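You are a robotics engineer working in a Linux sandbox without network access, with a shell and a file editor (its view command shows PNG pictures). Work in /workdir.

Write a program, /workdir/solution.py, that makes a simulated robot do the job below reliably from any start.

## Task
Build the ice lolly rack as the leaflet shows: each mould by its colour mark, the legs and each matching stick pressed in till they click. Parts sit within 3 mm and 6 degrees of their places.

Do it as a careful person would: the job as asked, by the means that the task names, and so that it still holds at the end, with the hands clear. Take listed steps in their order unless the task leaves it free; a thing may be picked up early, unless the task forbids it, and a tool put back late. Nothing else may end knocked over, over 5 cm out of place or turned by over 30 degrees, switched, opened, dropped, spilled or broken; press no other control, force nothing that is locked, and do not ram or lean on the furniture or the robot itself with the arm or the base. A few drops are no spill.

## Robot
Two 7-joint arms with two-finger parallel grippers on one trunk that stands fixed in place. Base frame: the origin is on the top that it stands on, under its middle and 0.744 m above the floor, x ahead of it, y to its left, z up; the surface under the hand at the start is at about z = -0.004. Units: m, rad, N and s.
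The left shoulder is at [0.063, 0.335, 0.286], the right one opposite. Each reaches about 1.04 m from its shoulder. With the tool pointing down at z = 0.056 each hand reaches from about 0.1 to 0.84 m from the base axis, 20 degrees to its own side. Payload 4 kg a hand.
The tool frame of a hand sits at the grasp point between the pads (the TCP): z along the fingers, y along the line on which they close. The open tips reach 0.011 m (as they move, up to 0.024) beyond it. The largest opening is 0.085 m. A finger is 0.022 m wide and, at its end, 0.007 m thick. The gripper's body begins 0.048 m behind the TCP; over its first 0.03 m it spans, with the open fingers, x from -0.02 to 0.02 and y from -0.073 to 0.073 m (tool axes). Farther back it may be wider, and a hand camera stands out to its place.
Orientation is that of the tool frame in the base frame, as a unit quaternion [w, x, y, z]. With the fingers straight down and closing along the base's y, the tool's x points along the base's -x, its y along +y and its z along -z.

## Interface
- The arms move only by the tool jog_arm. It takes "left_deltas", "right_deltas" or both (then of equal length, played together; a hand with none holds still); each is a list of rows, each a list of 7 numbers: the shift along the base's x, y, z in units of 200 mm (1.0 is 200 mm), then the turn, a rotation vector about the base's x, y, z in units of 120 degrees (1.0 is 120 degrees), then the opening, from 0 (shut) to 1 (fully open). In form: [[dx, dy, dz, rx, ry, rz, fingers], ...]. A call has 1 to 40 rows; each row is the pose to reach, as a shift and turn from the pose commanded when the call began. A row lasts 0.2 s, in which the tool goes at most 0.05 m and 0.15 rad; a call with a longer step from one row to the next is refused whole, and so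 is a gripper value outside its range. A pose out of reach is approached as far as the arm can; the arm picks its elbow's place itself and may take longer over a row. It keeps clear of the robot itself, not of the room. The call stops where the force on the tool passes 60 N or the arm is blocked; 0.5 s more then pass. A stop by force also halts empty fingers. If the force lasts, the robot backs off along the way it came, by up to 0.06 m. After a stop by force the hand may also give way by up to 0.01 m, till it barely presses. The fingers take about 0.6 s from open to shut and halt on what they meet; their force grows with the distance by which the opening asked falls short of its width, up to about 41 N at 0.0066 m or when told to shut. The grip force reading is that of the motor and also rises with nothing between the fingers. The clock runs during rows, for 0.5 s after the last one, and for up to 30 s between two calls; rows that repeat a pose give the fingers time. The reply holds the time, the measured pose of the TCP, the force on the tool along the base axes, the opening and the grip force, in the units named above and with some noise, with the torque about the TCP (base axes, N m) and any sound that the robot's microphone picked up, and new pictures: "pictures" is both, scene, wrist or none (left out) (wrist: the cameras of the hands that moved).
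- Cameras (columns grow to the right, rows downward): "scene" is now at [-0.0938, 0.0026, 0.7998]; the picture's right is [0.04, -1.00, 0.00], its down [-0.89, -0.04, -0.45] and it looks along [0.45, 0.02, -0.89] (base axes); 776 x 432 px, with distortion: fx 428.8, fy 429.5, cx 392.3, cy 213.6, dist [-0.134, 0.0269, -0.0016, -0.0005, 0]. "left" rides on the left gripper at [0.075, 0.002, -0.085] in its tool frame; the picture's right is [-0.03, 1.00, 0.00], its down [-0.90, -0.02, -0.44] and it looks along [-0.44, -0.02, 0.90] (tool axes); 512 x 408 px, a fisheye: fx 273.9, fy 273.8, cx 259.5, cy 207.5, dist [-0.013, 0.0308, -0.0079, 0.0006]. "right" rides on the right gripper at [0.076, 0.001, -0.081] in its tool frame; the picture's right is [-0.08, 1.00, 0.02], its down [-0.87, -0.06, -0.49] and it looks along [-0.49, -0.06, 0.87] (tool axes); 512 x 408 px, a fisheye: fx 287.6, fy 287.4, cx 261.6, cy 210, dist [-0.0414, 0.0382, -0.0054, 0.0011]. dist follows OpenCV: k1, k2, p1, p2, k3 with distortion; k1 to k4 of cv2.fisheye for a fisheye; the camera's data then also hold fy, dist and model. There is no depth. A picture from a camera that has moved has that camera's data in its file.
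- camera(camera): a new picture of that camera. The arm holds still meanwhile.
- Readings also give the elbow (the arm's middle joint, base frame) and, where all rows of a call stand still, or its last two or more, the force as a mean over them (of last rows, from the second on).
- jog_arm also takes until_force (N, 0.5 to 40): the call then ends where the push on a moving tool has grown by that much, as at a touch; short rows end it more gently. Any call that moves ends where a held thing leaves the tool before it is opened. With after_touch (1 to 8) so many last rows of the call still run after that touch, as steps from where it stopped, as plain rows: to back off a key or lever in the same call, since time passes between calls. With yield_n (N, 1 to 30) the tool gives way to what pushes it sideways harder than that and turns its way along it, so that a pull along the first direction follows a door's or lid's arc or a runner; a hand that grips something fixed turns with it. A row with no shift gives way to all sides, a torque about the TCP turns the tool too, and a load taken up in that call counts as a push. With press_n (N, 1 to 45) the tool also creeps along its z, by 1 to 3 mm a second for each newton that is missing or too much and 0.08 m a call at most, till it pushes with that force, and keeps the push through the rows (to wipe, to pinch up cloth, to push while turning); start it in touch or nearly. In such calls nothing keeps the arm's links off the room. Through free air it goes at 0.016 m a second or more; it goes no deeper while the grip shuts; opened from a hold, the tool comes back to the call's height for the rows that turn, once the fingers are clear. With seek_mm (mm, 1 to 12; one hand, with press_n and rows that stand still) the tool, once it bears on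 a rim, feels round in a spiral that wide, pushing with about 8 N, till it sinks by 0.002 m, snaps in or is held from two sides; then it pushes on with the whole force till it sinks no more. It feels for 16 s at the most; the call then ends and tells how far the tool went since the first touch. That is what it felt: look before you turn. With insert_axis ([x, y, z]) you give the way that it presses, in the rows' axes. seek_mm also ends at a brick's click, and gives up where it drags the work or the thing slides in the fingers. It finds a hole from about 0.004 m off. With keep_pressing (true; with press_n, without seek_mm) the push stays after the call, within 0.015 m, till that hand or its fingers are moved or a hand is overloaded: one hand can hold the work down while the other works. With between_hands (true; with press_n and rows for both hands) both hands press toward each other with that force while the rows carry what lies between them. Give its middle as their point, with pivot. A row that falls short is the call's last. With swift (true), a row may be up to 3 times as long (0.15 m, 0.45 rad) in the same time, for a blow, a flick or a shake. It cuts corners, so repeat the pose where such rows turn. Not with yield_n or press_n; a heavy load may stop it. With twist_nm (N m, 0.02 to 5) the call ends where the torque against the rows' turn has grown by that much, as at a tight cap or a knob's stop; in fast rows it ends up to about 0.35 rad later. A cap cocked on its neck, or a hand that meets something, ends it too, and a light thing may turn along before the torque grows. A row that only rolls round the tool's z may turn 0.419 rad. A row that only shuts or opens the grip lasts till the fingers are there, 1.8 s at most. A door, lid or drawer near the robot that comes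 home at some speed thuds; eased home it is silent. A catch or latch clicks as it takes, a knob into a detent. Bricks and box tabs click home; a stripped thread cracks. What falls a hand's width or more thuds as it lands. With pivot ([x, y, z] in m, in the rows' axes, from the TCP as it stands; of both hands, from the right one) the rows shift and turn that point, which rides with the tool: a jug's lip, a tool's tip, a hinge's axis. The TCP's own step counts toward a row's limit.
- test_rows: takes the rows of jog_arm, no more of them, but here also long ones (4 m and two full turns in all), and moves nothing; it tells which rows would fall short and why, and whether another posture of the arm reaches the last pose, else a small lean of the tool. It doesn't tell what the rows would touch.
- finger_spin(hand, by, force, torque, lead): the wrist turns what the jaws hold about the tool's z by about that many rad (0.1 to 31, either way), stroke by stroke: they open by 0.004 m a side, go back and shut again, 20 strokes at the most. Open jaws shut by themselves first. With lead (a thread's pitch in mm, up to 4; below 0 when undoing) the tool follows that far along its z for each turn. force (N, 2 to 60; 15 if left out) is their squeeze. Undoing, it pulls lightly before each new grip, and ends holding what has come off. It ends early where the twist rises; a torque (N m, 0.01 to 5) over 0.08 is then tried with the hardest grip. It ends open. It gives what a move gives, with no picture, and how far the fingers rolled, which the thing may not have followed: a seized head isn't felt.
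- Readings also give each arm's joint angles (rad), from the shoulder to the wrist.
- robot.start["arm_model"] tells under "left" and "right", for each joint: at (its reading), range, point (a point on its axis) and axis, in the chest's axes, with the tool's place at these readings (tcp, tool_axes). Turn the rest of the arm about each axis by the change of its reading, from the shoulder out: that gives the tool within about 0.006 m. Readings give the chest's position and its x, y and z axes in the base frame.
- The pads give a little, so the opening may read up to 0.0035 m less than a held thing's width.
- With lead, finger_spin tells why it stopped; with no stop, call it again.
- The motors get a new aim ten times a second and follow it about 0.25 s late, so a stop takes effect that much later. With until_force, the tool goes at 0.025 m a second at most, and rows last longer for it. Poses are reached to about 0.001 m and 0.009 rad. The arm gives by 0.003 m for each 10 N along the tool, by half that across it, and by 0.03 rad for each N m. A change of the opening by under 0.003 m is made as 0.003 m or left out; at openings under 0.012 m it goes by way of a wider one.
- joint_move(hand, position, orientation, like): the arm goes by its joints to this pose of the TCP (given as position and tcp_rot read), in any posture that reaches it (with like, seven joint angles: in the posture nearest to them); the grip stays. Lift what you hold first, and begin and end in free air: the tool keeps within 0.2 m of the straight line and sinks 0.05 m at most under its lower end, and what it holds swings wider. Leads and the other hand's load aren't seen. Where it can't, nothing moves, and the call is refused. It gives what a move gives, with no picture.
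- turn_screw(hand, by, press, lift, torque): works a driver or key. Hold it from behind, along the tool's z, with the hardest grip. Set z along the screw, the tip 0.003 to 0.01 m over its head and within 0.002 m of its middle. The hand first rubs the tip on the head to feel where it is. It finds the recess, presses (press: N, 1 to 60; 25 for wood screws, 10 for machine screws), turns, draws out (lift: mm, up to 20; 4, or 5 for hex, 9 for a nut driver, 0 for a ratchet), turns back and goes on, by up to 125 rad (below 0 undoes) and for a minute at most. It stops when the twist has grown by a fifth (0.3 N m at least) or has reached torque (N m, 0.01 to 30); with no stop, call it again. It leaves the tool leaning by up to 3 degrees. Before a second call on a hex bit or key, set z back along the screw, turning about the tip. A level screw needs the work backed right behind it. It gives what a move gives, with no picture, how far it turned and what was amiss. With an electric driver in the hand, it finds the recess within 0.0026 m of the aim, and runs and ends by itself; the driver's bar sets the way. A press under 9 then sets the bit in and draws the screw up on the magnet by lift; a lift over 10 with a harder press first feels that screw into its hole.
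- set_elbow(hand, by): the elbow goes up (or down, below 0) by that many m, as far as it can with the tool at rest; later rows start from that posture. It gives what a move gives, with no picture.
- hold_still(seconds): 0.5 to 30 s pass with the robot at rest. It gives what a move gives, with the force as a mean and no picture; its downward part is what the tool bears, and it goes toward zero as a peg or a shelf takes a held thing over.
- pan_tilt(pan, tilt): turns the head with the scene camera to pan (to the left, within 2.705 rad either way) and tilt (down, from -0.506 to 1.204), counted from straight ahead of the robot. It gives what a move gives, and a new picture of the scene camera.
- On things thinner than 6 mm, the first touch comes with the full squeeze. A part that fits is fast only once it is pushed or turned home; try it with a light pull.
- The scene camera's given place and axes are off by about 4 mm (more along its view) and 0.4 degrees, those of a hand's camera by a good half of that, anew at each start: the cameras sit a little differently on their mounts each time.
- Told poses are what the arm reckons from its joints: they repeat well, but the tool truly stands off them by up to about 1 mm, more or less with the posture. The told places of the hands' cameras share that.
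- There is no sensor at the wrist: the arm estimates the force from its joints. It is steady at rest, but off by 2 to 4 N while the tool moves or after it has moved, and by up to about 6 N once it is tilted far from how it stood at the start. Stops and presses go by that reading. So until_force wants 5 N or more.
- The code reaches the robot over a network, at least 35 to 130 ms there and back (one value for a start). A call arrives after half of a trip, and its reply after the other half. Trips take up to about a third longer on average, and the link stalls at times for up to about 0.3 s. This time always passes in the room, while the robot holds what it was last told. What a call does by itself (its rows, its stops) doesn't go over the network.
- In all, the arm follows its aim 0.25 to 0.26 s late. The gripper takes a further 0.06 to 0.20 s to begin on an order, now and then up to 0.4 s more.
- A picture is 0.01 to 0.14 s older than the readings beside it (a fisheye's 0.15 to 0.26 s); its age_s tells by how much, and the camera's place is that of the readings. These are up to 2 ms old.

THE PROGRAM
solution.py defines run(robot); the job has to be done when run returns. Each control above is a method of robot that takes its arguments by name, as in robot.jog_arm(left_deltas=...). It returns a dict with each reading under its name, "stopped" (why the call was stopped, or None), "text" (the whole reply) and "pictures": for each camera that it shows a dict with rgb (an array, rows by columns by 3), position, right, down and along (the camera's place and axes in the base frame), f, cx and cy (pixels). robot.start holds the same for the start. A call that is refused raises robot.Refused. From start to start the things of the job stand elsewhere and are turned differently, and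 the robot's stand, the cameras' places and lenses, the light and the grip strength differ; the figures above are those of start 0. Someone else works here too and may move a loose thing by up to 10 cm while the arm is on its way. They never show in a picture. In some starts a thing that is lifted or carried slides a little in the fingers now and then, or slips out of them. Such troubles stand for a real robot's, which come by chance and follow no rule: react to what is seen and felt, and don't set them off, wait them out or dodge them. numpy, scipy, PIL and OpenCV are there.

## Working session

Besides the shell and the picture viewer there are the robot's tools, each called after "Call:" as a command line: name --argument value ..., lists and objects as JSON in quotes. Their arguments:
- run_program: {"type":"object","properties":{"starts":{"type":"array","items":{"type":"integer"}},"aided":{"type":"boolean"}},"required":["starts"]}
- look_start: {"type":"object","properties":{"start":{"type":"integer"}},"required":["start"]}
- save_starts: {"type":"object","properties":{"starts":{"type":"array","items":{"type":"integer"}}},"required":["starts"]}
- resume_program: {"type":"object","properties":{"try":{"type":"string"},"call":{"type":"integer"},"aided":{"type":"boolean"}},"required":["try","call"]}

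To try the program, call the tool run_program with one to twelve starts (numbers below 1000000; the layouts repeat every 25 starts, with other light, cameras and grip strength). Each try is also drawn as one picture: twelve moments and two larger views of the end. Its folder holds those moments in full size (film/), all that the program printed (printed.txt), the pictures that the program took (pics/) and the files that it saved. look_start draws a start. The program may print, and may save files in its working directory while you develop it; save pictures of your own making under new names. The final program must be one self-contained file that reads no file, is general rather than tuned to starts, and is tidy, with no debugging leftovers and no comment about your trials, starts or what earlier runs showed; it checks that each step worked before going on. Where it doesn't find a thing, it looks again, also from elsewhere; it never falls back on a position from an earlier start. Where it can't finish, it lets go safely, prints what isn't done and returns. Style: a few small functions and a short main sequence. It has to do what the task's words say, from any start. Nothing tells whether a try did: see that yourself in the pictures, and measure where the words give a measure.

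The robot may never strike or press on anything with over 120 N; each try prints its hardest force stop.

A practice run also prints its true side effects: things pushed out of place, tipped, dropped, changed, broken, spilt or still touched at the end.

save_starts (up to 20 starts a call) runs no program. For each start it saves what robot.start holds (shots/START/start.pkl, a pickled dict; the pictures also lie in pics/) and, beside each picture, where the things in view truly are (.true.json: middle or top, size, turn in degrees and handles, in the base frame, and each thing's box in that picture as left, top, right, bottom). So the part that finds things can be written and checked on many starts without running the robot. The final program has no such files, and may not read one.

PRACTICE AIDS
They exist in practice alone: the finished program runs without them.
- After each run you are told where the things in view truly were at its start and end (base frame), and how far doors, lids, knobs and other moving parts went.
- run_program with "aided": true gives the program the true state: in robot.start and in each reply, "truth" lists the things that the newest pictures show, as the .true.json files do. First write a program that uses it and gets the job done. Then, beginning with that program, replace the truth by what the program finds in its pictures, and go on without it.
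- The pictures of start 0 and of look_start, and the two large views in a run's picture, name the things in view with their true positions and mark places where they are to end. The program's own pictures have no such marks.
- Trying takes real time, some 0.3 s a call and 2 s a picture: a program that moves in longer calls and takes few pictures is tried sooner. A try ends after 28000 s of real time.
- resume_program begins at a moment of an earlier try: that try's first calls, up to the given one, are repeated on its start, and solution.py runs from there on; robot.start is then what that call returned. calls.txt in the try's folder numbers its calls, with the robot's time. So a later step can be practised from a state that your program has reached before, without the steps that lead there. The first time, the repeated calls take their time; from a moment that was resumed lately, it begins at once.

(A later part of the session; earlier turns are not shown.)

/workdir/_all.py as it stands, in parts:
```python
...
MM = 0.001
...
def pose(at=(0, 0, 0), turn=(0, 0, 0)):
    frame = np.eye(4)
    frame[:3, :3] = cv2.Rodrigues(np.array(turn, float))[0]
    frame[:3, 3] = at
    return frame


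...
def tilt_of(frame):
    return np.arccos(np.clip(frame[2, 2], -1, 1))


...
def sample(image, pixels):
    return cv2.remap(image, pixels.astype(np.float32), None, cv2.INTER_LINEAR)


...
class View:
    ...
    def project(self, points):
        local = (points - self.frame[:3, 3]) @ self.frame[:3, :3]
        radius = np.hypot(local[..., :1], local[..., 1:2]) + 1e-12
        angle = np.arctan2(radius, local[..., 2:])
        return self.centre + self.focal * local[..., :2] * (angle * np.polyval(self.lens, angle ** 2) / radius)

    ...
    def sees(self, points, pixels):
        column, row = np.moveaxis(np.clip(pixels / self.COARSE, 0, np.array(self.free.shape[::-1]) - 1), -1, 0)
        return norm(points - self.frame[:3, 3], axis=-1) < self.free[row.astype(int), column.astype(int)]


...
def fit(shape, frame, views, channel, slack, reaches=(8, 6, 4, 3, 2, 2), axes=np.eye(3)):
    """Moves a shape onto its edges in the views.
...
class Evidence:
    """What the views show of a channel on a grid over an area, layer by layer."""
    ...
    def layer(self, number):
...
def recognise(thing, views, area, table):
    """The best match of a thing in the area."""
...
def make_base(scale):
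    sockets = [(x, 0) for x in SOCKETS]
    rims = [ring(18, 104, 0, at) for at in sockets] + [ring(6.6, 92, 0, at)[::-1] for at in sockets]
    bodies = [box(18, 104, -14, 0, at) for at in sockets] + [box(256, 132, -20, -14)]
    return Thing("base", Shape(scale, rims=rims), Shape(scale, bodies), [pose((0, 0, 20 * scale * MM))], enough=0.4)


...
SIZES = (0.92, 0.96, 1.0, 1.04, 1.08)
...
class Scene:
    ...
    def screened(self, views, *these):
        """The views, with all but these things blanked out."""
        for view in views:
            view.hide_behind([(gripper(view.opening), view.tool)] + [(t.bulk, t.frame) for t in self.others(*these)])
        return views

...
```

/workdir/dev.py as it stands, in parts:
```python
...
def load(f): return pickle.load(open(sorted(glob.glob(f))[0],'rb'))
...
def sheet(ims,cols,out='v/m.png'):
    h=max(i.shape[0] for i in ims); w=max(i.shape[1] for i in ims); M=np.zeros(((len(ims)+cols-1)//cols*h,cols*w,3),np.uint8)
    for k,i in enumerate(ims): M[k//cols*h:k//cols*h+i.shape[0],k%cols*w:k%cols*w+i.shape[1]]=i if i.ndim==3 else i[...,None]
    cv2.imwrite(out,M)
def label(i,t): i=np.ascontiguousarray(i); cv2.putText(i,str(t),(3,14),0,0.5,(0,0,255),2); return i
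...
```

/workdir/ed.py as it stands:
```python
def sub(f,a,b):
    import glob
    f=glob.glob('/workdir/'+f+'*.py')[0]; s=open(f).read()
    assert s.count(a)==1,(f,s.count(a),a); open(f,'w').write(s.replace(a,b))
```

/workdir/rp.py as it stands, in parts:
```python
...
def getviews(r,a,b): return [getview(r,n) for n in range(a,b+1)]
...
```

```bash
cd /workdir && cat p7_job.py; cat debug.py; cat build.sh
```

```text
# ---------------------------------------------------------------- the job

TRIES = 6
MEETING = np.array([0.44, -0.19, 0.37])     # where one hand passes a part to the other


def inspect(scene, hand, part):
    """Takes a close look at a part that is to be taken; tells whether it is still there."""
    return scene.check(part, hand.look(), (0.005, 0.005, 0.001, part.tilt / 3, part.tilt / 3, 0.15))


def grasp(part, grip):
    """Comes down on the part, shuts the fingers and checks that they have it."""
    hand = grip.hand
    part.tried.append(grip.tool)
    hand.set_jaws(grip.width + PLAY)
    hand.go(raised(grip.tool, 0.05))
    if hand.feel(grip.tool) > 6 * MM:
        raise Failed(f"something is in the way to the {part.name}")
    if hand.reply["stopped"]:
        hand.go(raised(hand.aim, 1.5 * MM))
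    hand.set_jaws(0)
    if not 2 * MM < hand.opening < grip.width + 8 * MM:
        hand.set_jaws(grip.width + PLAY)
        raise Failed(f"the fingers missed the {part.name}")
    hand.part, hand.hold, hand.purpose = part, squared(inv(hand.tool) @ part.frame), grip.purpose


def way_out(stand, part, tool):
    """The level shift that draws a lying part out from under the stick stand."""
    x, y, z = apply(inv(stand.frame), part.corners).T
    length, width, _ = stand.bulk.points.max(0)
    side = np.sign(apply(inv(stand.frame), tool[:3, 3])[1])
    under = (np.abs(x) < length) & (z < 0)
    return stand.frame[:3, 1] * side * np.max(width + 0.01 - side * y[under], initial=0)


def pick(scene, part):
    """Takes a part from the table after a close look at it; gives the hand that has it."""
    if part.frame is None:
        scene.search(part)
    grip = chosen_grip(scene, part)
    grip.hand.jaws = OPEN
    scene.approach(grip.hand, grip.hand.overhead(grip.tool, scene.table + HOVER))
    if not inspect(scene, grip.hand, part):
        scene.search(part)
    grip = chosen_grip(scene, part)
    hand = grip.hand
    scene.approach(hand, hand.overhead(grip.tool, scene.table + HOVER))
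    grasp(part, grip)
    if not part.stands and scene.stand.frame is not None:
        lifted = raised(hand.aim, 0.01)
        hand.follow([lifted, pose(way_out(scene.stand, part, hand.aim)) @ lifted], 5 * MM, until_force=10)
    hand.follow([raised(hand.aim, 0.07)], 0.015)
    hand.rise()
    return hand


def free_spot(scene, hand):
    """A place on the table within the left hand's reach that is as far as may be from all things."""
    spots = scene.middle + [(x, y, 0.02) for x in np.arange(-0.2, 0.2, 0.02) for y in np.arange(-0.2, 0.6, 0.02)]
    room = np.min([thing.bulk.distance(apply(inv(thing.frame), spots + (0, 0, z)))
                   for thing in scene.others(hand.part) + scene.at_start + [scene.site] for z in (0, 0.04)], axis=0)
    reach = np.array([norm((spots - arm.shoulder)[:, :2], axis=1) for arm in (hand, scene.left)])
    fair = ((reach > 0.3) & (reach < 0.6)).all(0) & (spots[:, 0] > 0.15)
    return spots[np.argmax(np.where(fair, np.minimum(room, 0.1) - 0.01 * norm(spots - scene.middle, axis=1), -1))]


def lay_down(scene, hand):
    """Puts what the hand holds on a free place of the table, turned to suit the left hand."""
    part, spot = hand.part, free_spot(scene, hand)
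    low, high = part.corners.min(0), part.corners.max(0)
    outward = bearing(spot - scene.left.shoulder) - bearing(part.frame[:, 2])
    centred = pose(-np.append((low + high)[:2] / 2, low[2])) @ hand.aim
    tool = min((level(spot, outward + turn) @ centred for turn in (0, -1.5, 1.5)), key=hand.strain)
    scene.approach(hand, raised(tool, 0.04))
    hand.feel(raised(tool, 3 * MM))
    hand.release()
    scene.search(part)


def hand_over(scene):
    """The left hand turns its part upright, and the right one takes it from above."""
    left, right, part = scene.left, scene.right, scene.left.part
    outward, upright = bearing(MEETING - left.shoulder), inv(left.hold)
    right.jaws = OPEN
    if not part.stands:
        right.travel(downward(right.shoulder + (0.25, 0, 0.2), 0))
        left.travel(downward(MEETING, outward) @ pose((-0.12, 0, 0.05)))
        left.go(moved_to(level((0, 0, 0), outward - bearing(upright[:, 2])) @ upright, MEETING))
    right.travel(raised(chosen_grip(scene, part).tool, 0.07))
    inspect(scene, right, part)
    grasp(part, chosen_grip(scene, part))
    left.part = None
    left.set_jaws(left.opening + 0.02)
    left.go(downward(MEETING, outward) @ pose((-0.25, 0, 0.03)))


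def holder(scene, part):
    return next((hand for hand in scene.hands if hand.part is part), None)


def fetch(scene, part):
    """Gets a part into a hand so that it can be seated; gives that hand."""
    for _ in range(7):
        hand = holder(scene, part)
        if hand is None:
            pick(scene, part)
        elif hand.purpose == "seat":
            return hand
        elif hand.purpose == "pass":
            hand_over(scene)
        else:
            lay_down(scene, hand)
    raise Failed(f"the {part.name} cannot be stood up")


def line_up(scene, hand):
    """Holds the part over its place, looks at both, and gives the tool's pose that seats it."""
    part = hand.part
    scene.approach(hand, raised(seating_pose(hand, part, hand.hold), part.entry + 0.03))
    view = hand.look()
    scene.check(part, view, (0.002, 0, 0.001, 0, 0.01, 0), hand.tool[:3, :3])
    hand.hold = inv(hand.tool) @ part.frame
    scene.check(part.anchor, view, (0.003, 0.003, 0, 0, 0, 0.03))
    return seating_pose(hand, part, hand.hold)


def insert(hand, tool):
    """Lowers the held part, feels for the way in and presses it home; tells whether it sits."""
    part = hand.part
    hand.go(raised(tool, part.entry + 8 * MM))
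    hand.feel(raised(tool, -5 * MM))
    if not hand.clicked and hand.tool[2, 3] - tool[2, 3] > part.entry - 6 * MM:
        hand.press(10, seek_mm=5)
    if not part.clicks:
        return hand.tool[2, 3] - tool[2, 3] < 6 * MM
    for force in (18, 30, 45):
        if not hand.clicked and hand.tool[2, 3] - tool[2, 3] < part.entry - 4 * MM:
            hand.press(force)
    clicked = hand.clicked
    hand.press(1)
    return clicked


def sits_well(scene, hand, part):
    """Looks whether a part that does not click stands square in its place."""
    hand.jaws = OPEN
    hand.go(hand.overhead(hand.aim, scene.table + HOVER))
    view = hand.look()
    scene.check(part.anchor, view, (0.003, 0.003, 0, 0, 0, 0.03))
    seen = scene.check(part, view, (0.003, 0.003, 0, 0, 0, 0.1))
    shift, turn = change(part.place, part.frame)
    return seen and norm(shift) < 4 * MM and abs(wrap(turn[2], np.pi)) < np.radians(4.5)


def build_in(scene, part):
    hand = fetch(scene, part)
    if not insert(hand, line_up(scene, hand)):
        raise Failed(f"the {part.name} did not go home")
    hand.part, part.frame = None, part.place
    scene.rack.append(part)
    hand.release()
    if part.mouth and not sits_well(scene, hand, part):
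        scene.rack.remove(part)
        raise Failed(f"the {part.name} does not sit well")


def hemmed_in(scene, part):
    """Whether the finished rack would leave no good way to take the part."""
    if part.frame is None or scene.site.bulk.gap(part.bulk, inv(scene.site.frame) @ part.frame) > 0.08:
        return False
    scene.things.append(scene.site)
    grip = best_grip(scene, part)
    tight = grip is None or grip.purpose == "carry" or crowding(scene, part, grip) > 1.5
    scene.things.remove(scene.site)
    return tight


def clear_site(scene):
    """Moves away what the rack would hem in, and holds the plate up if it lies over a leg's socket."""
    for part in scene.moulds + scene.sticks:
        if holder(scene, part) or hemmed_in(scene, part) and best_grip(scene, part):
            lay_down(scene, holder(scene, part) or pick(scene, part))
    plate = scene.plate
    if plate.frame is not None and any(plate.bulk.gap(leg.bulk, inv(plate.frame) @ leg.place) < 8 * MM
                                       for leg in scene.legs):
        fetch(scene, plate)


def attempt(scene, step, *arguments, done=lambda: False):
    """Does a step, and does it again where it fails."""
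    for remaining in reversed(range(TRIES)):
        try:
            for hand in scene.hands:
                hand.rise()
            return None if done() else step(scene, *arguments)
        except Failed as trouble:
            if not remaining:
                raise
            print(f"{trouble}; trying again")


def withdraw(scene):
    """Puts down what a hand still holds, and lifts both hands clear."""
    for hand in scene.hands:
        if hand.part:
            lay_down(scene, hand)
        hand.rise()


def run(robot):
    scene = Scene(robot)
    try:
        attempt(scene, Scene.survey)
        for part in scene.parts:
            if scene.plate not in scene.rack:
                attempt(scene, clear_site)
            attempt(scene, build_in, part, done=lambda: part in scene.rack)
    except (Failed, robot.Refused) as trouble:
        missing = [part.name for part in scene.parts if part not in scene.rack]
        print(f"stopped, as {trouble}; not built in: {', '.join(missing) or 'any part'}")
    with suppress(Failed, robot.Refused):
        attempt(scene, withdraw)
# ======== debug wrapper
import pickle as _pk, time as _time, traceback as _tb, sys as _sys
np.set_printoptions(suppress=True, precision=4, linewidth=200)
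_D = {'n': 0, 'calls': 0, 'truth': {}, 'clock': 0, 'scene': None}
def _log(*a):
    with open('log.txt', 'a') as f: _print(f"[{_D['calls']} {_D['clock']:.0f}]", *a, file=f)
_print = print
def print(*a): _log('PRINT', *a)
def _p(F): return 'None' if F is None else f"({F[0,3]*1e3:.1f},{F[1,3]*1e3:.1f},{F[2,3]*1e3:.1f} yaw {np.degrees(bearing(F[:,0])):.1f} tilt {np.degrees(tilt_of(F)):.1f})"
def _err(thing, F=None):
    F = thing.frame if F is None else F
    if F is None: return ''
    pts = thing.bulk.points; c = apply(F, (pts.min(0) + pts.max(0)) / 2)
    ts = [t for t in _D['truth'].values() if thing.name in t['name']]
    if not ts: return ''
    t = min(ts, key=lambda t: norm(c - t['centre']))
    return f"err {((c - t['centre']) * 1e3).round(1)} dyaw {wrap(np.degrees(bearing(F[:,0])) - t.get('turn', t.get('yaw', 0)), 90):.1f} truetilt {t.get('tilt')} age {_D['n'] - t['n']}"
class _Robot:
    def __init__(s, r): s._r = r; s.start = r.start; s.Refused = r.Refused; _D['last'] = r.start
    def __getattr__(s, name):
        def call(**kw):
            rep = getattr(s._r, name)(**kw); _D['calls'] += 1; _D['clock'] = rep.get('clock', 0)
            if rep.get('truth'):
                if any('leg' in t['name'] for t in rep['truth']):
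                    new = [t for t in rep['truth'] if 'leg' in t['name']]
                    if len(new) == 2: _D['truth'] = {k: t for k, t in _D['truth'].items() if 'leg' not in t['name']}
                for t in rep['truth']: _D['truth'][t['name'], round(t['centre'][1], 2) if 'leg' in t['name'] else 0] = dict(t, n=_D['n'] + 1)
            h = kw.get('hand') or ('left' if 'left_deltas' in kw else 'right')
            opts = {k: v for k, v in kw.items() if 'deltas' not in k and k not in ('pictures', 'insert_axis')}
            if name == 'set_elbow': _log('   set_elbow', h, _D['last'][h + '_elbow'], '->', rep[h + '_elbow'], np.subtract(rep[h + '_position'], _D['last'][h + '_position']) * 1e3, rep['stopped'])
            elif opts or rep.get('stopped') or rep.get('heard'):
                _log('  ', h, opts, 'pos', rep[h + '_position'], 'F', rep[h + '_ft_force'], 'open', rep[h + '_opening'], 'heard', rep.get('heard'), str(rep.get('stopped')).split('): ')[-1].split('; the comm')[0].replace('the force on the tool changed by as much as was asked', 'TOUCH'))
            if h == 'right' and _D['scene'] and rep['right_elbow'][1] < _D['scene'].middle[1] - 0.53: _log('   ELBOW', rep['right_elbow'], _D['scene'].middle)
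            _D['last'] = rep
            return rep
        return call
def _wrap(owner, name, after=None, before=None):
    g = globals(); old = getattr(owner, name) if owner else g[name]
    def new(*a, **k):
        if before: before(*a, **k)
        t = _time.time(); out = old(*a, **k); _D['dt'] = _time.time() - t
        if after: after(out, *a, **k)
        return out
    setattr(owner, name, new) if owner else g.__setitem__(name, new)
def _state():
    sc = _D['scene']
    return dict(things=[(t.name, t.frame, t in sc.rack) for t in sc.things], table=sc.table, middle=sc.middle, size=_D.get('size'),
                hands={h.name: dict(error=h.camera_error, part=sc.things.index(h.part) if h.part else None, hold=h.hold, grip=h.jaws, purpose=h.purpose, aim=h.aim) for h in sc.hands})
def _looked(view, hand):
    P = dict(hand.reply['pictures'][hand.name]); P['rgb'] = cv2.imencode('.png', P['rgb'])[1]
    P.update(tool=hand.tool, opening=hand.opening, hand=hand.name, truth=hand.reply.get('truth'), state=_state(), call=_D['calls'])
    _D['n'] += 1; view.n = _D['n']; _pk.dump(P, open(f"v{_D['n']:03d}.pkl", 'wb'))
    _log('  view', _D['n'], hand.name, _p(hand.tool))
_wrap(Hand, 'look', _looked)
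_wrap(Hand, 'calibrate', lambda o, h, v: _log('calib', h.name, h.camera_error * 1e3))
def _played(ok, hand, frames, **k):
    if not ok and not k.get('until_force') and not k.get('press_n'): _log('   SHORT', hand.name, 'want', _p(frames[-1]), 'got', _p(hand.tool), hand.reply[hand.name + '_joint angles'], [l for l in hand.reply['text'].split('\n') if not l.startswith(('left_', 'right_', 'chest', 'clock', 'head'))])
_wrap(Hand, 'play', _played)
_wrap(Scene, '__init__', lambda o, s, r: _D.update(scene=s))
_wrap(Scene, 'measure_base', lambda o, s, *a: (_D.update(size=o), _log('base', o, _p(s.base.frame), 'table', s.table)))
def _fitted(m, shape, frame, views, *a, **k):
    who = _sys._getframe(2).f_code.co_name
    if who in ('recognise', '<listcomp>', 'calibrate') or not _D['scene']: return
    if who == 'check': who = _sys._getframe(3).f_code.co_name
    th = [t for t in _D['scene'].things if shape in (t.look, t.bulk, t.mouth)]
    d, r = change(frame, m.frame)
    _log('  fit', who, th[0].name if th else '?', f'sup {m.support:.2f} seen {m.seen:.0f}', 'moved', (d * 1e3).round(1), np.degrees(r).round(1), _err(th[0], m.frame) if th else '')
_wrap(None, 'fit', _fitted)
_wrap(None, 'recognise', lambda m, th, *a: _log('  recognise', th.name, f"sup {m.support:.2f} seen {m.seen:.0f}", _p(m.frame), _err(th, m.frame), f"{_D['dt']:.1f}s"))
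_wrap(None, 'best_grip', lambda g, sc, part, *a: _log('  grip', part.name, g.hand.name, _p(g.tool), f"w {g.width*1e3:.1f} cost {g.cost:.2f} crowd {crowding(sc, part, g):.2f} {g.purpose} at {(apply(inv(part.frame) @ g.tool, (0, 0, .024)) * 1e3).round()} {_D['dt']:.1f}s"))
_wrap(None, 'grasp', lambda o, part, g: _log('  grasped', part.name, g.hand.opening, 'expected', round(g.width, 4)))
for _n in ('build_in', 'hand_over', 'lay_down', 'line_up', 'clear_site'):
    _wrap(None, _n, before=lambda sc, *a, _n=_n: _log(_n.upper(), *[getattr(x, 'name', x) for x in a]))
_run = run
def run(robot):
    try: _run(_Robot(robot))
    except Exception: _log(_tb.format_exc()); _print('CRASH')
    _log('END')
cd /workdir
python - "$@" <<'P'
import glob,sys
src='\n\n'.join(open(f).read() for f in sorted(glob.glob('/workdir/p[0-9]_*.py')))
if len(sys.argv)>1: src+='\n\n'+''.join(open('/workdir/'+f+'.py').read() for f in sys.argv[1:])
open('/workdir/solution.py','w').write(src)
compile(src,'solution.py','exec')
P
```

```bash
cd /workdir; cat rp.py sv.py dry.py res.py res.sh brief.py ed.py
```

```text
from dev import *
import _all
class Fake:
    start=pickle.load(open('/workdir/shots/0/start.pkl','rb'))
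def rundir(r): return sorted(glob.glob(f'/workdir/runs/*{r}' if 'start' in str(r) else f'/workdir/runs/*_start{r}'))[-1]
def raw(r,n): return pickle.load(open(f'{rundir(r)}/v{n:03d}.pkl','rb'))
def count(r): return len(glob.glob(rundir(r)+'/v*.pkl'))
def getview(r,n):
    P=raw(r,n); P['rgb']=cv2.imdecode(P['rgb'],1); v=View(P,P['tool'],P['opening']); v.P=P; v.n=n
    e=raw(r,min(count(r),max(n,6)))['state']['hands'][P['hand']]['error']; v.frame=pose(-v.tool[:3,:3]@e)@v.told; return v
def getviews(r,a,b): return [getview(r,n) for n in range(a,b+1)]
def scene_at(r,n):
    st=raw(r,n)['state']; sc=Scene(Fake); sc.table,sc.middle=st['table'],st['middle']; size=sc.size=st['size']
    sc.base=make_base(size); sc.base.frame=st['things'][0][1]
    sc.stand,plate=make_stand(size),make_plate(size,sc.base)
    sc.parts=[make_leg(size,sc.base,k) for k in SOCKETS]+[plate]+[make_mould(size,plate,c) for c in HUES]; sc.parts+=[make_stick(size,m) for m in sc.parts[3:]]
    sc.plate, sc.site = plate, make_site(size, sc.base)
    sc.legs, sc.moulds, sc.sticks = sc.parts[:2], sc.parts[3:11], sc.parts[11:]
    sc.things=[sc.base,make_leaflet(),sc.stand]+sc.parts
    for t,(name,F,inr) in zip(sc.things,st['things']):
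        assert t.name==name; t.frame=F
        if inr: sc.rack.append(t)
    for h in sc.hands:
        H=st['hands'][h.name]; h.aim=H['aim']; h.hold=H['hold']; h.part=None if H['part'] is None else sc.things[H['part']]
    sc.get=lambda n:[t for t in sc.things if t.name==n][0]
    return sc
def pf(F): return 'None' if F is None else f"({F[0,3]*1e3:.1f},{F[1,3]*1e3:.1f},{F[2,3]*1e3:.1f} yaw {np.degrees(bearing(F[:,0])):.1f} tilt {np.degrees(tilt_of(F)):.1f})"
if __name__=='__main__':
    # rp.py run scale cols n1 n2 ... [name filter]
    r=sys.argv[1]; scale=float(sys.argv[2]); cols=int(sys.argv[3]); ns=[int(a) for a in sys.argv[4:] if a.isdigit()]; names=[a for a in sys.argv[4:] if not a.isdigit()]
    ims=[]
    for n in ns:
        v=getview(r,n); items=[]
        if names:
            sc=scene_at(r,n) if len(v.P['state']['things'])>5 and v.P['state']['things'][2][1] is not None else scene_at(r,18) if count(r)>17 else pickle.load(open(f'sv/{r[-3:]}.pkl','rb')); sc.screened([v],*[t for t in sc.others() if any(k in t.name or k=='all' for k in names)]); items=[(t.look,t.frame) for t in sc.others() if any(k in t.name or k=='all' for k in names)]
        ims.append(label(draw(v,items,scale)[::-1,::-1],n))
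    sheet(ims,cols)
def crop(v,items,at,half=60,scale=4,gain=130):
    i=draw(v,items,scale,gain); u,w=(v.project(np.array(at))*scale).astype(int); h=int(half*scale)
    i=cv2.copyMakeBorder(i,h,h,h,h,cv2.BORDER_CONSTANT); u=np.clip(u,0,512*scale-1); w=np.clip(w,0,408*scale-1); return i[int(w):int(w)+2*h,int(u):int(u)+2*h][::-1,::-1]
def truth_of(v,name):
    ts=[t for t in v.P['truth'] or [] if name in t['name']]; return ts[0] if ts else None
# offline survey replay: sv.py out run...  -> states in sv/<run>.pkl
from rp import *
import _all
def resurvey(r):
    vs=getviews(r,1,17); sc=Scene(Fake); sc.overview=lambda:vs[:4]; sc.circle=lambda *a,**k:vs[4:7]; sc.sweep=lambda:vs[7:17]
    sup={}; old=_all.recognise
    def rec(th,*a): m=old(th,*a); sup[th]=m.support; return m
    _all.recognise=rec; sc.survey(); _all.recognise=old
    del sc.overview,sc.circle,sc.sweep
    T={}
    for v in vs:
        for t in v.P['truth'] or []: T[t['name'],round(t['centre'][1],2) if 'leg' in t['name'] else 0]=t
    return sc,sup,list(T.values())
if __name__=='__main__':
  os.makedirs('sv',exist_ok=True)
  for r in sys.argv[1:]:
    sc,sup,T=resurvey(r); pickle.dump(sc,open(f'sv/{r}.pkl','wb')); out=[]
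    for t in [sc.stand]+sc.parts:
        nm=t.name[:3]+t.name.split()[-1][0].upper()
        if t.frame is None: out.append(f'{nm}:MISSING({sup[t]:.2f})'); continue
        pts=t.bulk.points; c=apply(t.frame,(pts.min(0)+pts.max(0))/2); ts=[x for x in T if t.name in x['name']]
        e=min([norm(c-x['centre']) for x in ts],default=0)*1e3
        if e>5 or sup[t]<t.enough+.1: out.append(f'{nm}:{sup[t]:.2f}/{e:.0f}mm')
    z0=min([x['foot_top_z'][0] for x in T if 'leg' in x['name']],default=0)-.005; s0=[x['size'][0]/.252 for x in T if 'plate' in x['name']]
    print(r,'table err %.1f'%((sc.table-z0)*1e3),'size err %.3f'%(sc.legs[0].width/.006-(s0[0] if s0 else 1)),*out,flush=True)
# dry run of the job logic with a kinematic fake robot
from rp import *
import _all
class Dry:
    class Refused(Exception): pass
    def __init__(s,sc): s.sc=sc; s.rep=dict(Fake.start); s.cmd={h.name:h.aim for h in sc.hands}
    def set_elbow(s,**k): return s.rep
    def jog_arm(s,**k):
        n='left' if 'left_deltas' in k else 'right'; rows=np.array(k[n+'_deltas']); h=getattr(s.sc,n); assert len(rows)<=40
        Fs=[s.cmd[n]]+[moved_to(pose(turn=r[3:6]*np.radians(120))@s.cmd[n],s.cmd[n][:3,3]+r[:3]*.2) for r in rows]
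        for a,b in zip(Fs,Fs[1:]):
            d,t=change(a,b); assert norm(d)<=.05 and norm(t)<=.15,(d,t)
            w=norm(h.wrist(b))
            if not .243<w<.728: print('      REACH',n,round(w,3),pf(b))
        F=s.cmd[n]=Fs[-1]; r=dict(s.rep); r[n+'_position']=F[:3,3]; r[n+'_tcp_rot']=np.roll(Rotation.from_matrix(F[:3,:3]).as_quat(),1)
        r[n+'_opening']=max(rows[-1,6]*.085,.005); r[n+'_joint angles']=[0]*6+[-h.side*h.posture(F)[1]]; r['stopped']=None; r['heard']='snap'; r[n+'_elbow']=h.shoulder; s.rep=r; return r
def dry(r,verbose=False):
    sc=pickle.load(open(f'sv/{r}.pkl','rb')); rb=Dry(sc)
    for h in sc.hands: h.robot=rb
    Hand.look=lambda s:None; Scene.check=lambda *a:True; Scene.search=lambda *a:None; Scene.survey=lambda s:None
    S=_all.Scene; mk=lambda robot:sc; mk.survey=S.survey; _all.Scene=mk
    g0=_all.grasp; l0=_all.lay_down
    def grasp(part,g):
        c=crowding(sc,part,g)
        if verbose or g.cost+c>1 or g.purpose=='carry': print('  ',part.name,g.hand.name,g.purpose,pf(g.tool),f'w {g.width*1e3:.0f} cost {g.cost:.2f} crowd {c:.2f} twist {g.hand.posture(g.tool)[1]:.1f} at',(apply(inv(part.frame)@g.tool,(0,0,.024))*1e3).round(),'rack',len(sc.rack))
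        g0(part,g)
    def lay(scene,hand):
        p=hand.part; l0(scene,hand); print('     laid',pf(p.frame),'gap %.0f'%(1e3*min(p.bulk.gap(t.bulk,inv(p.frame)@t.frame) for t in sc.others(p)+[sc.site])))
    _all.grasp=grasp; _all.lay_down=lay; print(r,sc.middle); _all.run(rb); _all.Scene=S; _all.grasp=g0; _all.lay_down=l0
if __name__=='__main__':
    for r in sys.argv[1:]: dry(r)
# ======== resume wrapper: state from the view taken at the resumed call
import glob as _glob, json as _json
def _survey(sc):
    spec = _json.load(open('/workdir/res.json'))
    st = _pk.load(open(f"/workdir/runs/{spec['run']}/v{spec['view']:03d}.pkl", 'rb'))['state']
    sc.table, sc.middle = st['table'], st['middle']; size = _D['size'] = st['size']
    sc.base = make_base(size); sc.base.frame = st['things'][0][1]
    sc.stand, plate = make_stand(size), make_plate(size, sc.base)
    sc.parts = [make_leg(size, sc.base, k) for k in SOCKETS] + [plate] + [make_mould(size, plate, c) for c in HUES]
    sc.plate, sc.site = plate, make_site(size, sc.base)
    sc.parts += [make_stick(size, m) for m in sc.parts[3:]]
    sc.legs, sc.moulds, sc.sticks = sc.parts[:2], sc.parts[3:11], sc.parts[11:]
    sc.things = [sc.base, make_leaflet(), sc.stand] + sc.parts
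    for t, (name, F, inr) in zip(sc.things, st['things']):
        t.frame = F
        if inr: sc.rack.append(t)
    sc.at_start = [copy(t) for t in sc.things]
    for t, x in zip(sc.at_start, _pk.load(open(f"/workdir/runs/{spec['run']}/v018.pkl", 'rb'))['state']['things']): t.frame = x[1]
    sc.at_start = [t for t in sc.at_start if t.frame is not None]
    for h in sc.hands:
        H = st['hands'][h.name]; h.camera_error, h.hold, h.jaws, h.purpose = H['error'], H['hold'], H['grip'], H.get('purpose', 'seat')
        h.part = None if H['part'] is None else sc.things[H['part']]
    sc.parts = [p for p in sc.parts if p not in sc.rack]
Scene.survey = _survey
cd /workdir; echo "{\"run\":\"$1\",\"view\":$2}" > res.json; sh build.sh debug res; python -c "
import pickle;print('call',pickle.load(open('runs/$1/v%03d.pkl'%$2,'rb'))['call'])"
import sys,glob,re
for d in sorted(sum([glob.glob('/workdir/runs/'+a+'*') for a in sys.argv[1:]],[])):
    L=open(d+'/log.txt').read().split('\n'); print('==',d.split('/')[-1],L[-2][:60],'handovers',sum('HAND_OVER' in l for l in L),'laydowns',sum('LAY_DOWN' in l for l in L))
    cur=''
    for l in L:
        if 'BUILD_IN' in l: cur=l.split('BUILD_IN')[1]
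        if any(k in l for k in ('PRINT','SHORT','ELBOW','Error','blocked','left the tool','thud','passed')): print('  ',cur,'|',re.sub(r', "(left|right) joints allow.*','',l)[:330])
def sub(f,a,b):
    import glob
    f=glob.glob('/workdir/'+f+'*.py')[0]; s=open(f).read()
    assert s.count(a)==1,(f,s.count(a),a); open(f,'w').write(s.replace(a,b))
```

View /workdir/start0/pics/000_scene.png

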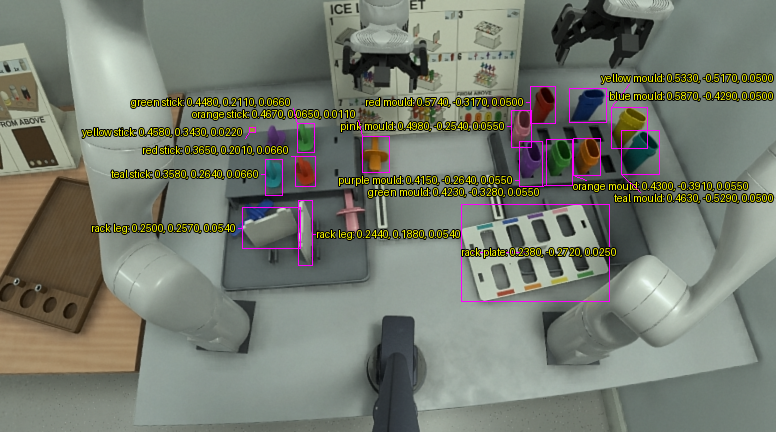

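```bash
cd /workdir && cat > /tmp/e.py <<'E'
from ed import sub
sub('p5_','SIZES = (0.92, 0.96, 1.0, 1.04, 1.08)','SIZES = np.arange(0.92, 1.09, 0.02)')
sub('p5_','''        matches = {size: recognise(make_base(size), self.screened(views), area, self.table) for size in SIZES}
        size = max(SIZES, key=lambda size: matches[size].support)
        match = fit(make_base(size).look, matches[size].frame, views, "white", (0.01, 0.01, 0.01, 0, 0, 0.1, 0.03),
                    (4, 3, 2, 2))
        size *= norm(match.frame[:3, 0])
''','''        views, slack = self.screened(views), (0.01, 0.01, 0.01, 0, 0, 0.1, 0.03)
        matches = [fit(base.look, recognise(base, views, area, self.table).frame, views, "white", slack, (4, 3, 2, 2))
                   for base in map(make_base, SIZES)]
        size, match = max(zip(SIZES, matches), key=lambda pair: pair[1].support)
        size *= norm(match.frame[:3, 0])
''')
sub('p5_','self.things, self.parts, self.rack = [], [], []','self.things, self.parts = [], []')
sub('p5_','''        for part in self.rack:
            if part.anchor is thing:''','''        for part in self.parts:
            if part.built and part.anchor is thing:''')
sub('p5_','self.things, self.rack = [self.base], [self.base]','self.things = [self.base]')
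sub('p3_','''    anchor: "Thing" = None      # what it is built onto
''','')
sub('p3_','''        return tilt_of(self.frame) < 0.6
''','''        return tilt_of(self.frame) < 0.6

    @property
    def place(self):
        return self.frame
''')
sub('p3_','''    seat: np.ndarray = None ''','''    anchor: Thing = None        # what it is built onto
    seat: np.ndarray = None ''')
sub('p3_','''    clicks: bool = False
''','''    clicks: bool = False
    built: bool = False
''')
sub('p3_','return self.anchor.frame @ self.seat','return (self.anchor.frame if self.anchor.built else self.anchor.place) @ self.seat')
sub('p3_','''        return tilt_of(self.frame) < 0.6

    @property
    def place(self):
        return self.frame
''','''        return tilt_of(self.frame) < 0.6
''')
sub('p3_','''    clicks: bool = False
    built: bool = False
''','''    clicks: bool = False
''')
sub('p3_','''    frame: np.ndarray = None

    def __post''','''    frame: np.ndarray = None
    built: bool = False         # whether it is a piece of the rack by now

    def __post''')
sub('p3_','''[pose((0, 0, 20 * scale * MM))], enough=0.4)''','''[pose((0, 0, 20 * scale * MM))],
                 enough=0.4, built=True)''')
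sub('p7_','''    hand.part, part.frame = None, part.place
    scene.rack.append(part)
''','''    part.built, part.frame = True, part.place
''')
sub('p7_','scene.rack.remove(part)','part.built = False')
sub('p7_','if scene.plate not in scene.rack:','if not scene.plate.built:')
sub('p7_','lambda: part in scene.rack','lambda: part.built')
sub('p7_','if part not in scene.rack]','if not part.built]')
sub('debug','t in sc.rack','t.built')
sub('res','if inr: sc.rack.append(t)','t.built = inr')
sub('res','''    sc.parts = [p for p in sc.parts if p not in sc.rack]
''','')
sub('rp','if inr: sc.rack.append(t)','t.built=inr')
sub('dry',"len(sc.rack)","sum(p.built for p in sc.parts)")
E
PYTHONPATH=. python /tmp/e.py; cat dev.py | head -40; (python sv.py 100 102 104 > a.txt 2>&1 &  python sv.py 101 103 105 > b.txt 2>&1; wait); cat a.txt b.txt
```

```text
import glob,pickle,sys,time,os
src=''.join(open(f).read()+'\n\n' for f in sorted(glob.glob('/workdir/p[0-9]_*.py')))
if open('/workdir/_all.py').read()!=src: open('/workdir/_all.tmp%d'%os.getpid(),'w').write(src); os.replace('/workdir/_all.tmp%d'%os.getpid(),'/workdir/_all.py')
from _all import *
np.set_printoptions(suppress=True,precision=4,linewidth=200)
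def load(f): return pickle.load(open(sorted(glob.glob(f))[0],'rb'))
def told(P):
    T=np.eye(4); T[:3,:3]=Rotation.from_matrix(np.column_stack([P['right'],P['down'],P['along']])).as_matrix(); T[:3,3]=P['position']; return T
def tool(P):
    T=np.eye(4); T[:3,3],T[:3,:3]=P['tool']; return T
def draw(view,items,scale=2,gain=130):
    i=cv2.resize(np.clip(view.rgb*gain,0,255).astype(np.uint8)[...,::-1],None,fx=scale,fy=scale,interpolation=cv2.INTER_CUBIC).copy()
    for shape,frame in items:
        p=apply(frame,shape.outline(apply(inv(frame),view.frame[:3,3]))[0]); uv=view.project(p); ok=view.sees(p,uv)
        for (u,v),k in zip((uv+0.5)*scale-0.5,ok):
            if abs(u)<5000 and abs(v)<5000: cv2.circle(i,(int(round(u)),int(round(v))),1 if scale>1.5 else 0,(0,255,255) if k else (255,0,255),-1)
    return i
def sheet(ims,cols,out='v/m.png'):
    h=max(i.shape[0] for i in ims); w=max(i.shape[1] for i in ims); M=np.zeros(((len(ims)+cols-1)//cols*h,cols*w,3),np.uint8)
    for k,i in enumerate(ims): M[k//cols*h:k//cols*h+i.shape[0],k%cols*w:k%cols*w+i.shape[1]]=i if i.ndim==3 else i[...,None]
    cv2.imwrite(out,M)
def label(i,t): i=np.ascontiguousarray(i); cv2.putText(i,str(t),(3,14),0,0.5,(0,0,255),2); return i
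GOOD=[s for s in range(100,125) if s not in (114,117,122)]
100 table err 1.3 size err -0.003 yelS:0.32/3mm
102 table err 0.4 size err 0.001
104 table err 0.2 size err 0.001
101 table err -0.8 size err -0.003
103 table err -0.7 size err 0.006
105 table err -0.9 size err -0.001
```

```bash
cd /workdir && cat > t18.py <<'E'
from rp import *
ims=[]
for r in sys.argv[1:]:
    sc=pickle.load(open(f'sv/{r}.pkl','rb')); vs=sc.screened(getviews(r,1,17))
    ev=Evidence(vs,'plain',((0.05,0.7),(sc.middle[1]-.65,sc.middle[1]+.75)),4*MM,0); L=ev.layer(round(sc.table/ev.step))
    pts=np.stack(np.broadcast_arrays(ev.xs[:,None],ev.ys,sc.table),-1); tot=0; cnt=1e-3
    for v in vs:
        px=v.project(pts); w=v.sees(pts,px)[...,None]; tot=tot+w*sample(v.rgb,px); cnt=cnt+w
    rgb=np.clip(tot/cnt*130,0,255).astype(np.uint8)[...,::-1]
    ims+= [label(rgb[::-1,::-1],r), np.clip(-L*2*255,0,255).astype(np.uint8)[::-1,::-1], ((cv2.blur(L,(3,3))>-0.3)*255).astype(np.uint8)[::-1,::-1]]
sheet(ims,3)
E
python t18.py 100 101 102 103 104 105
```

```text
(no output)
```

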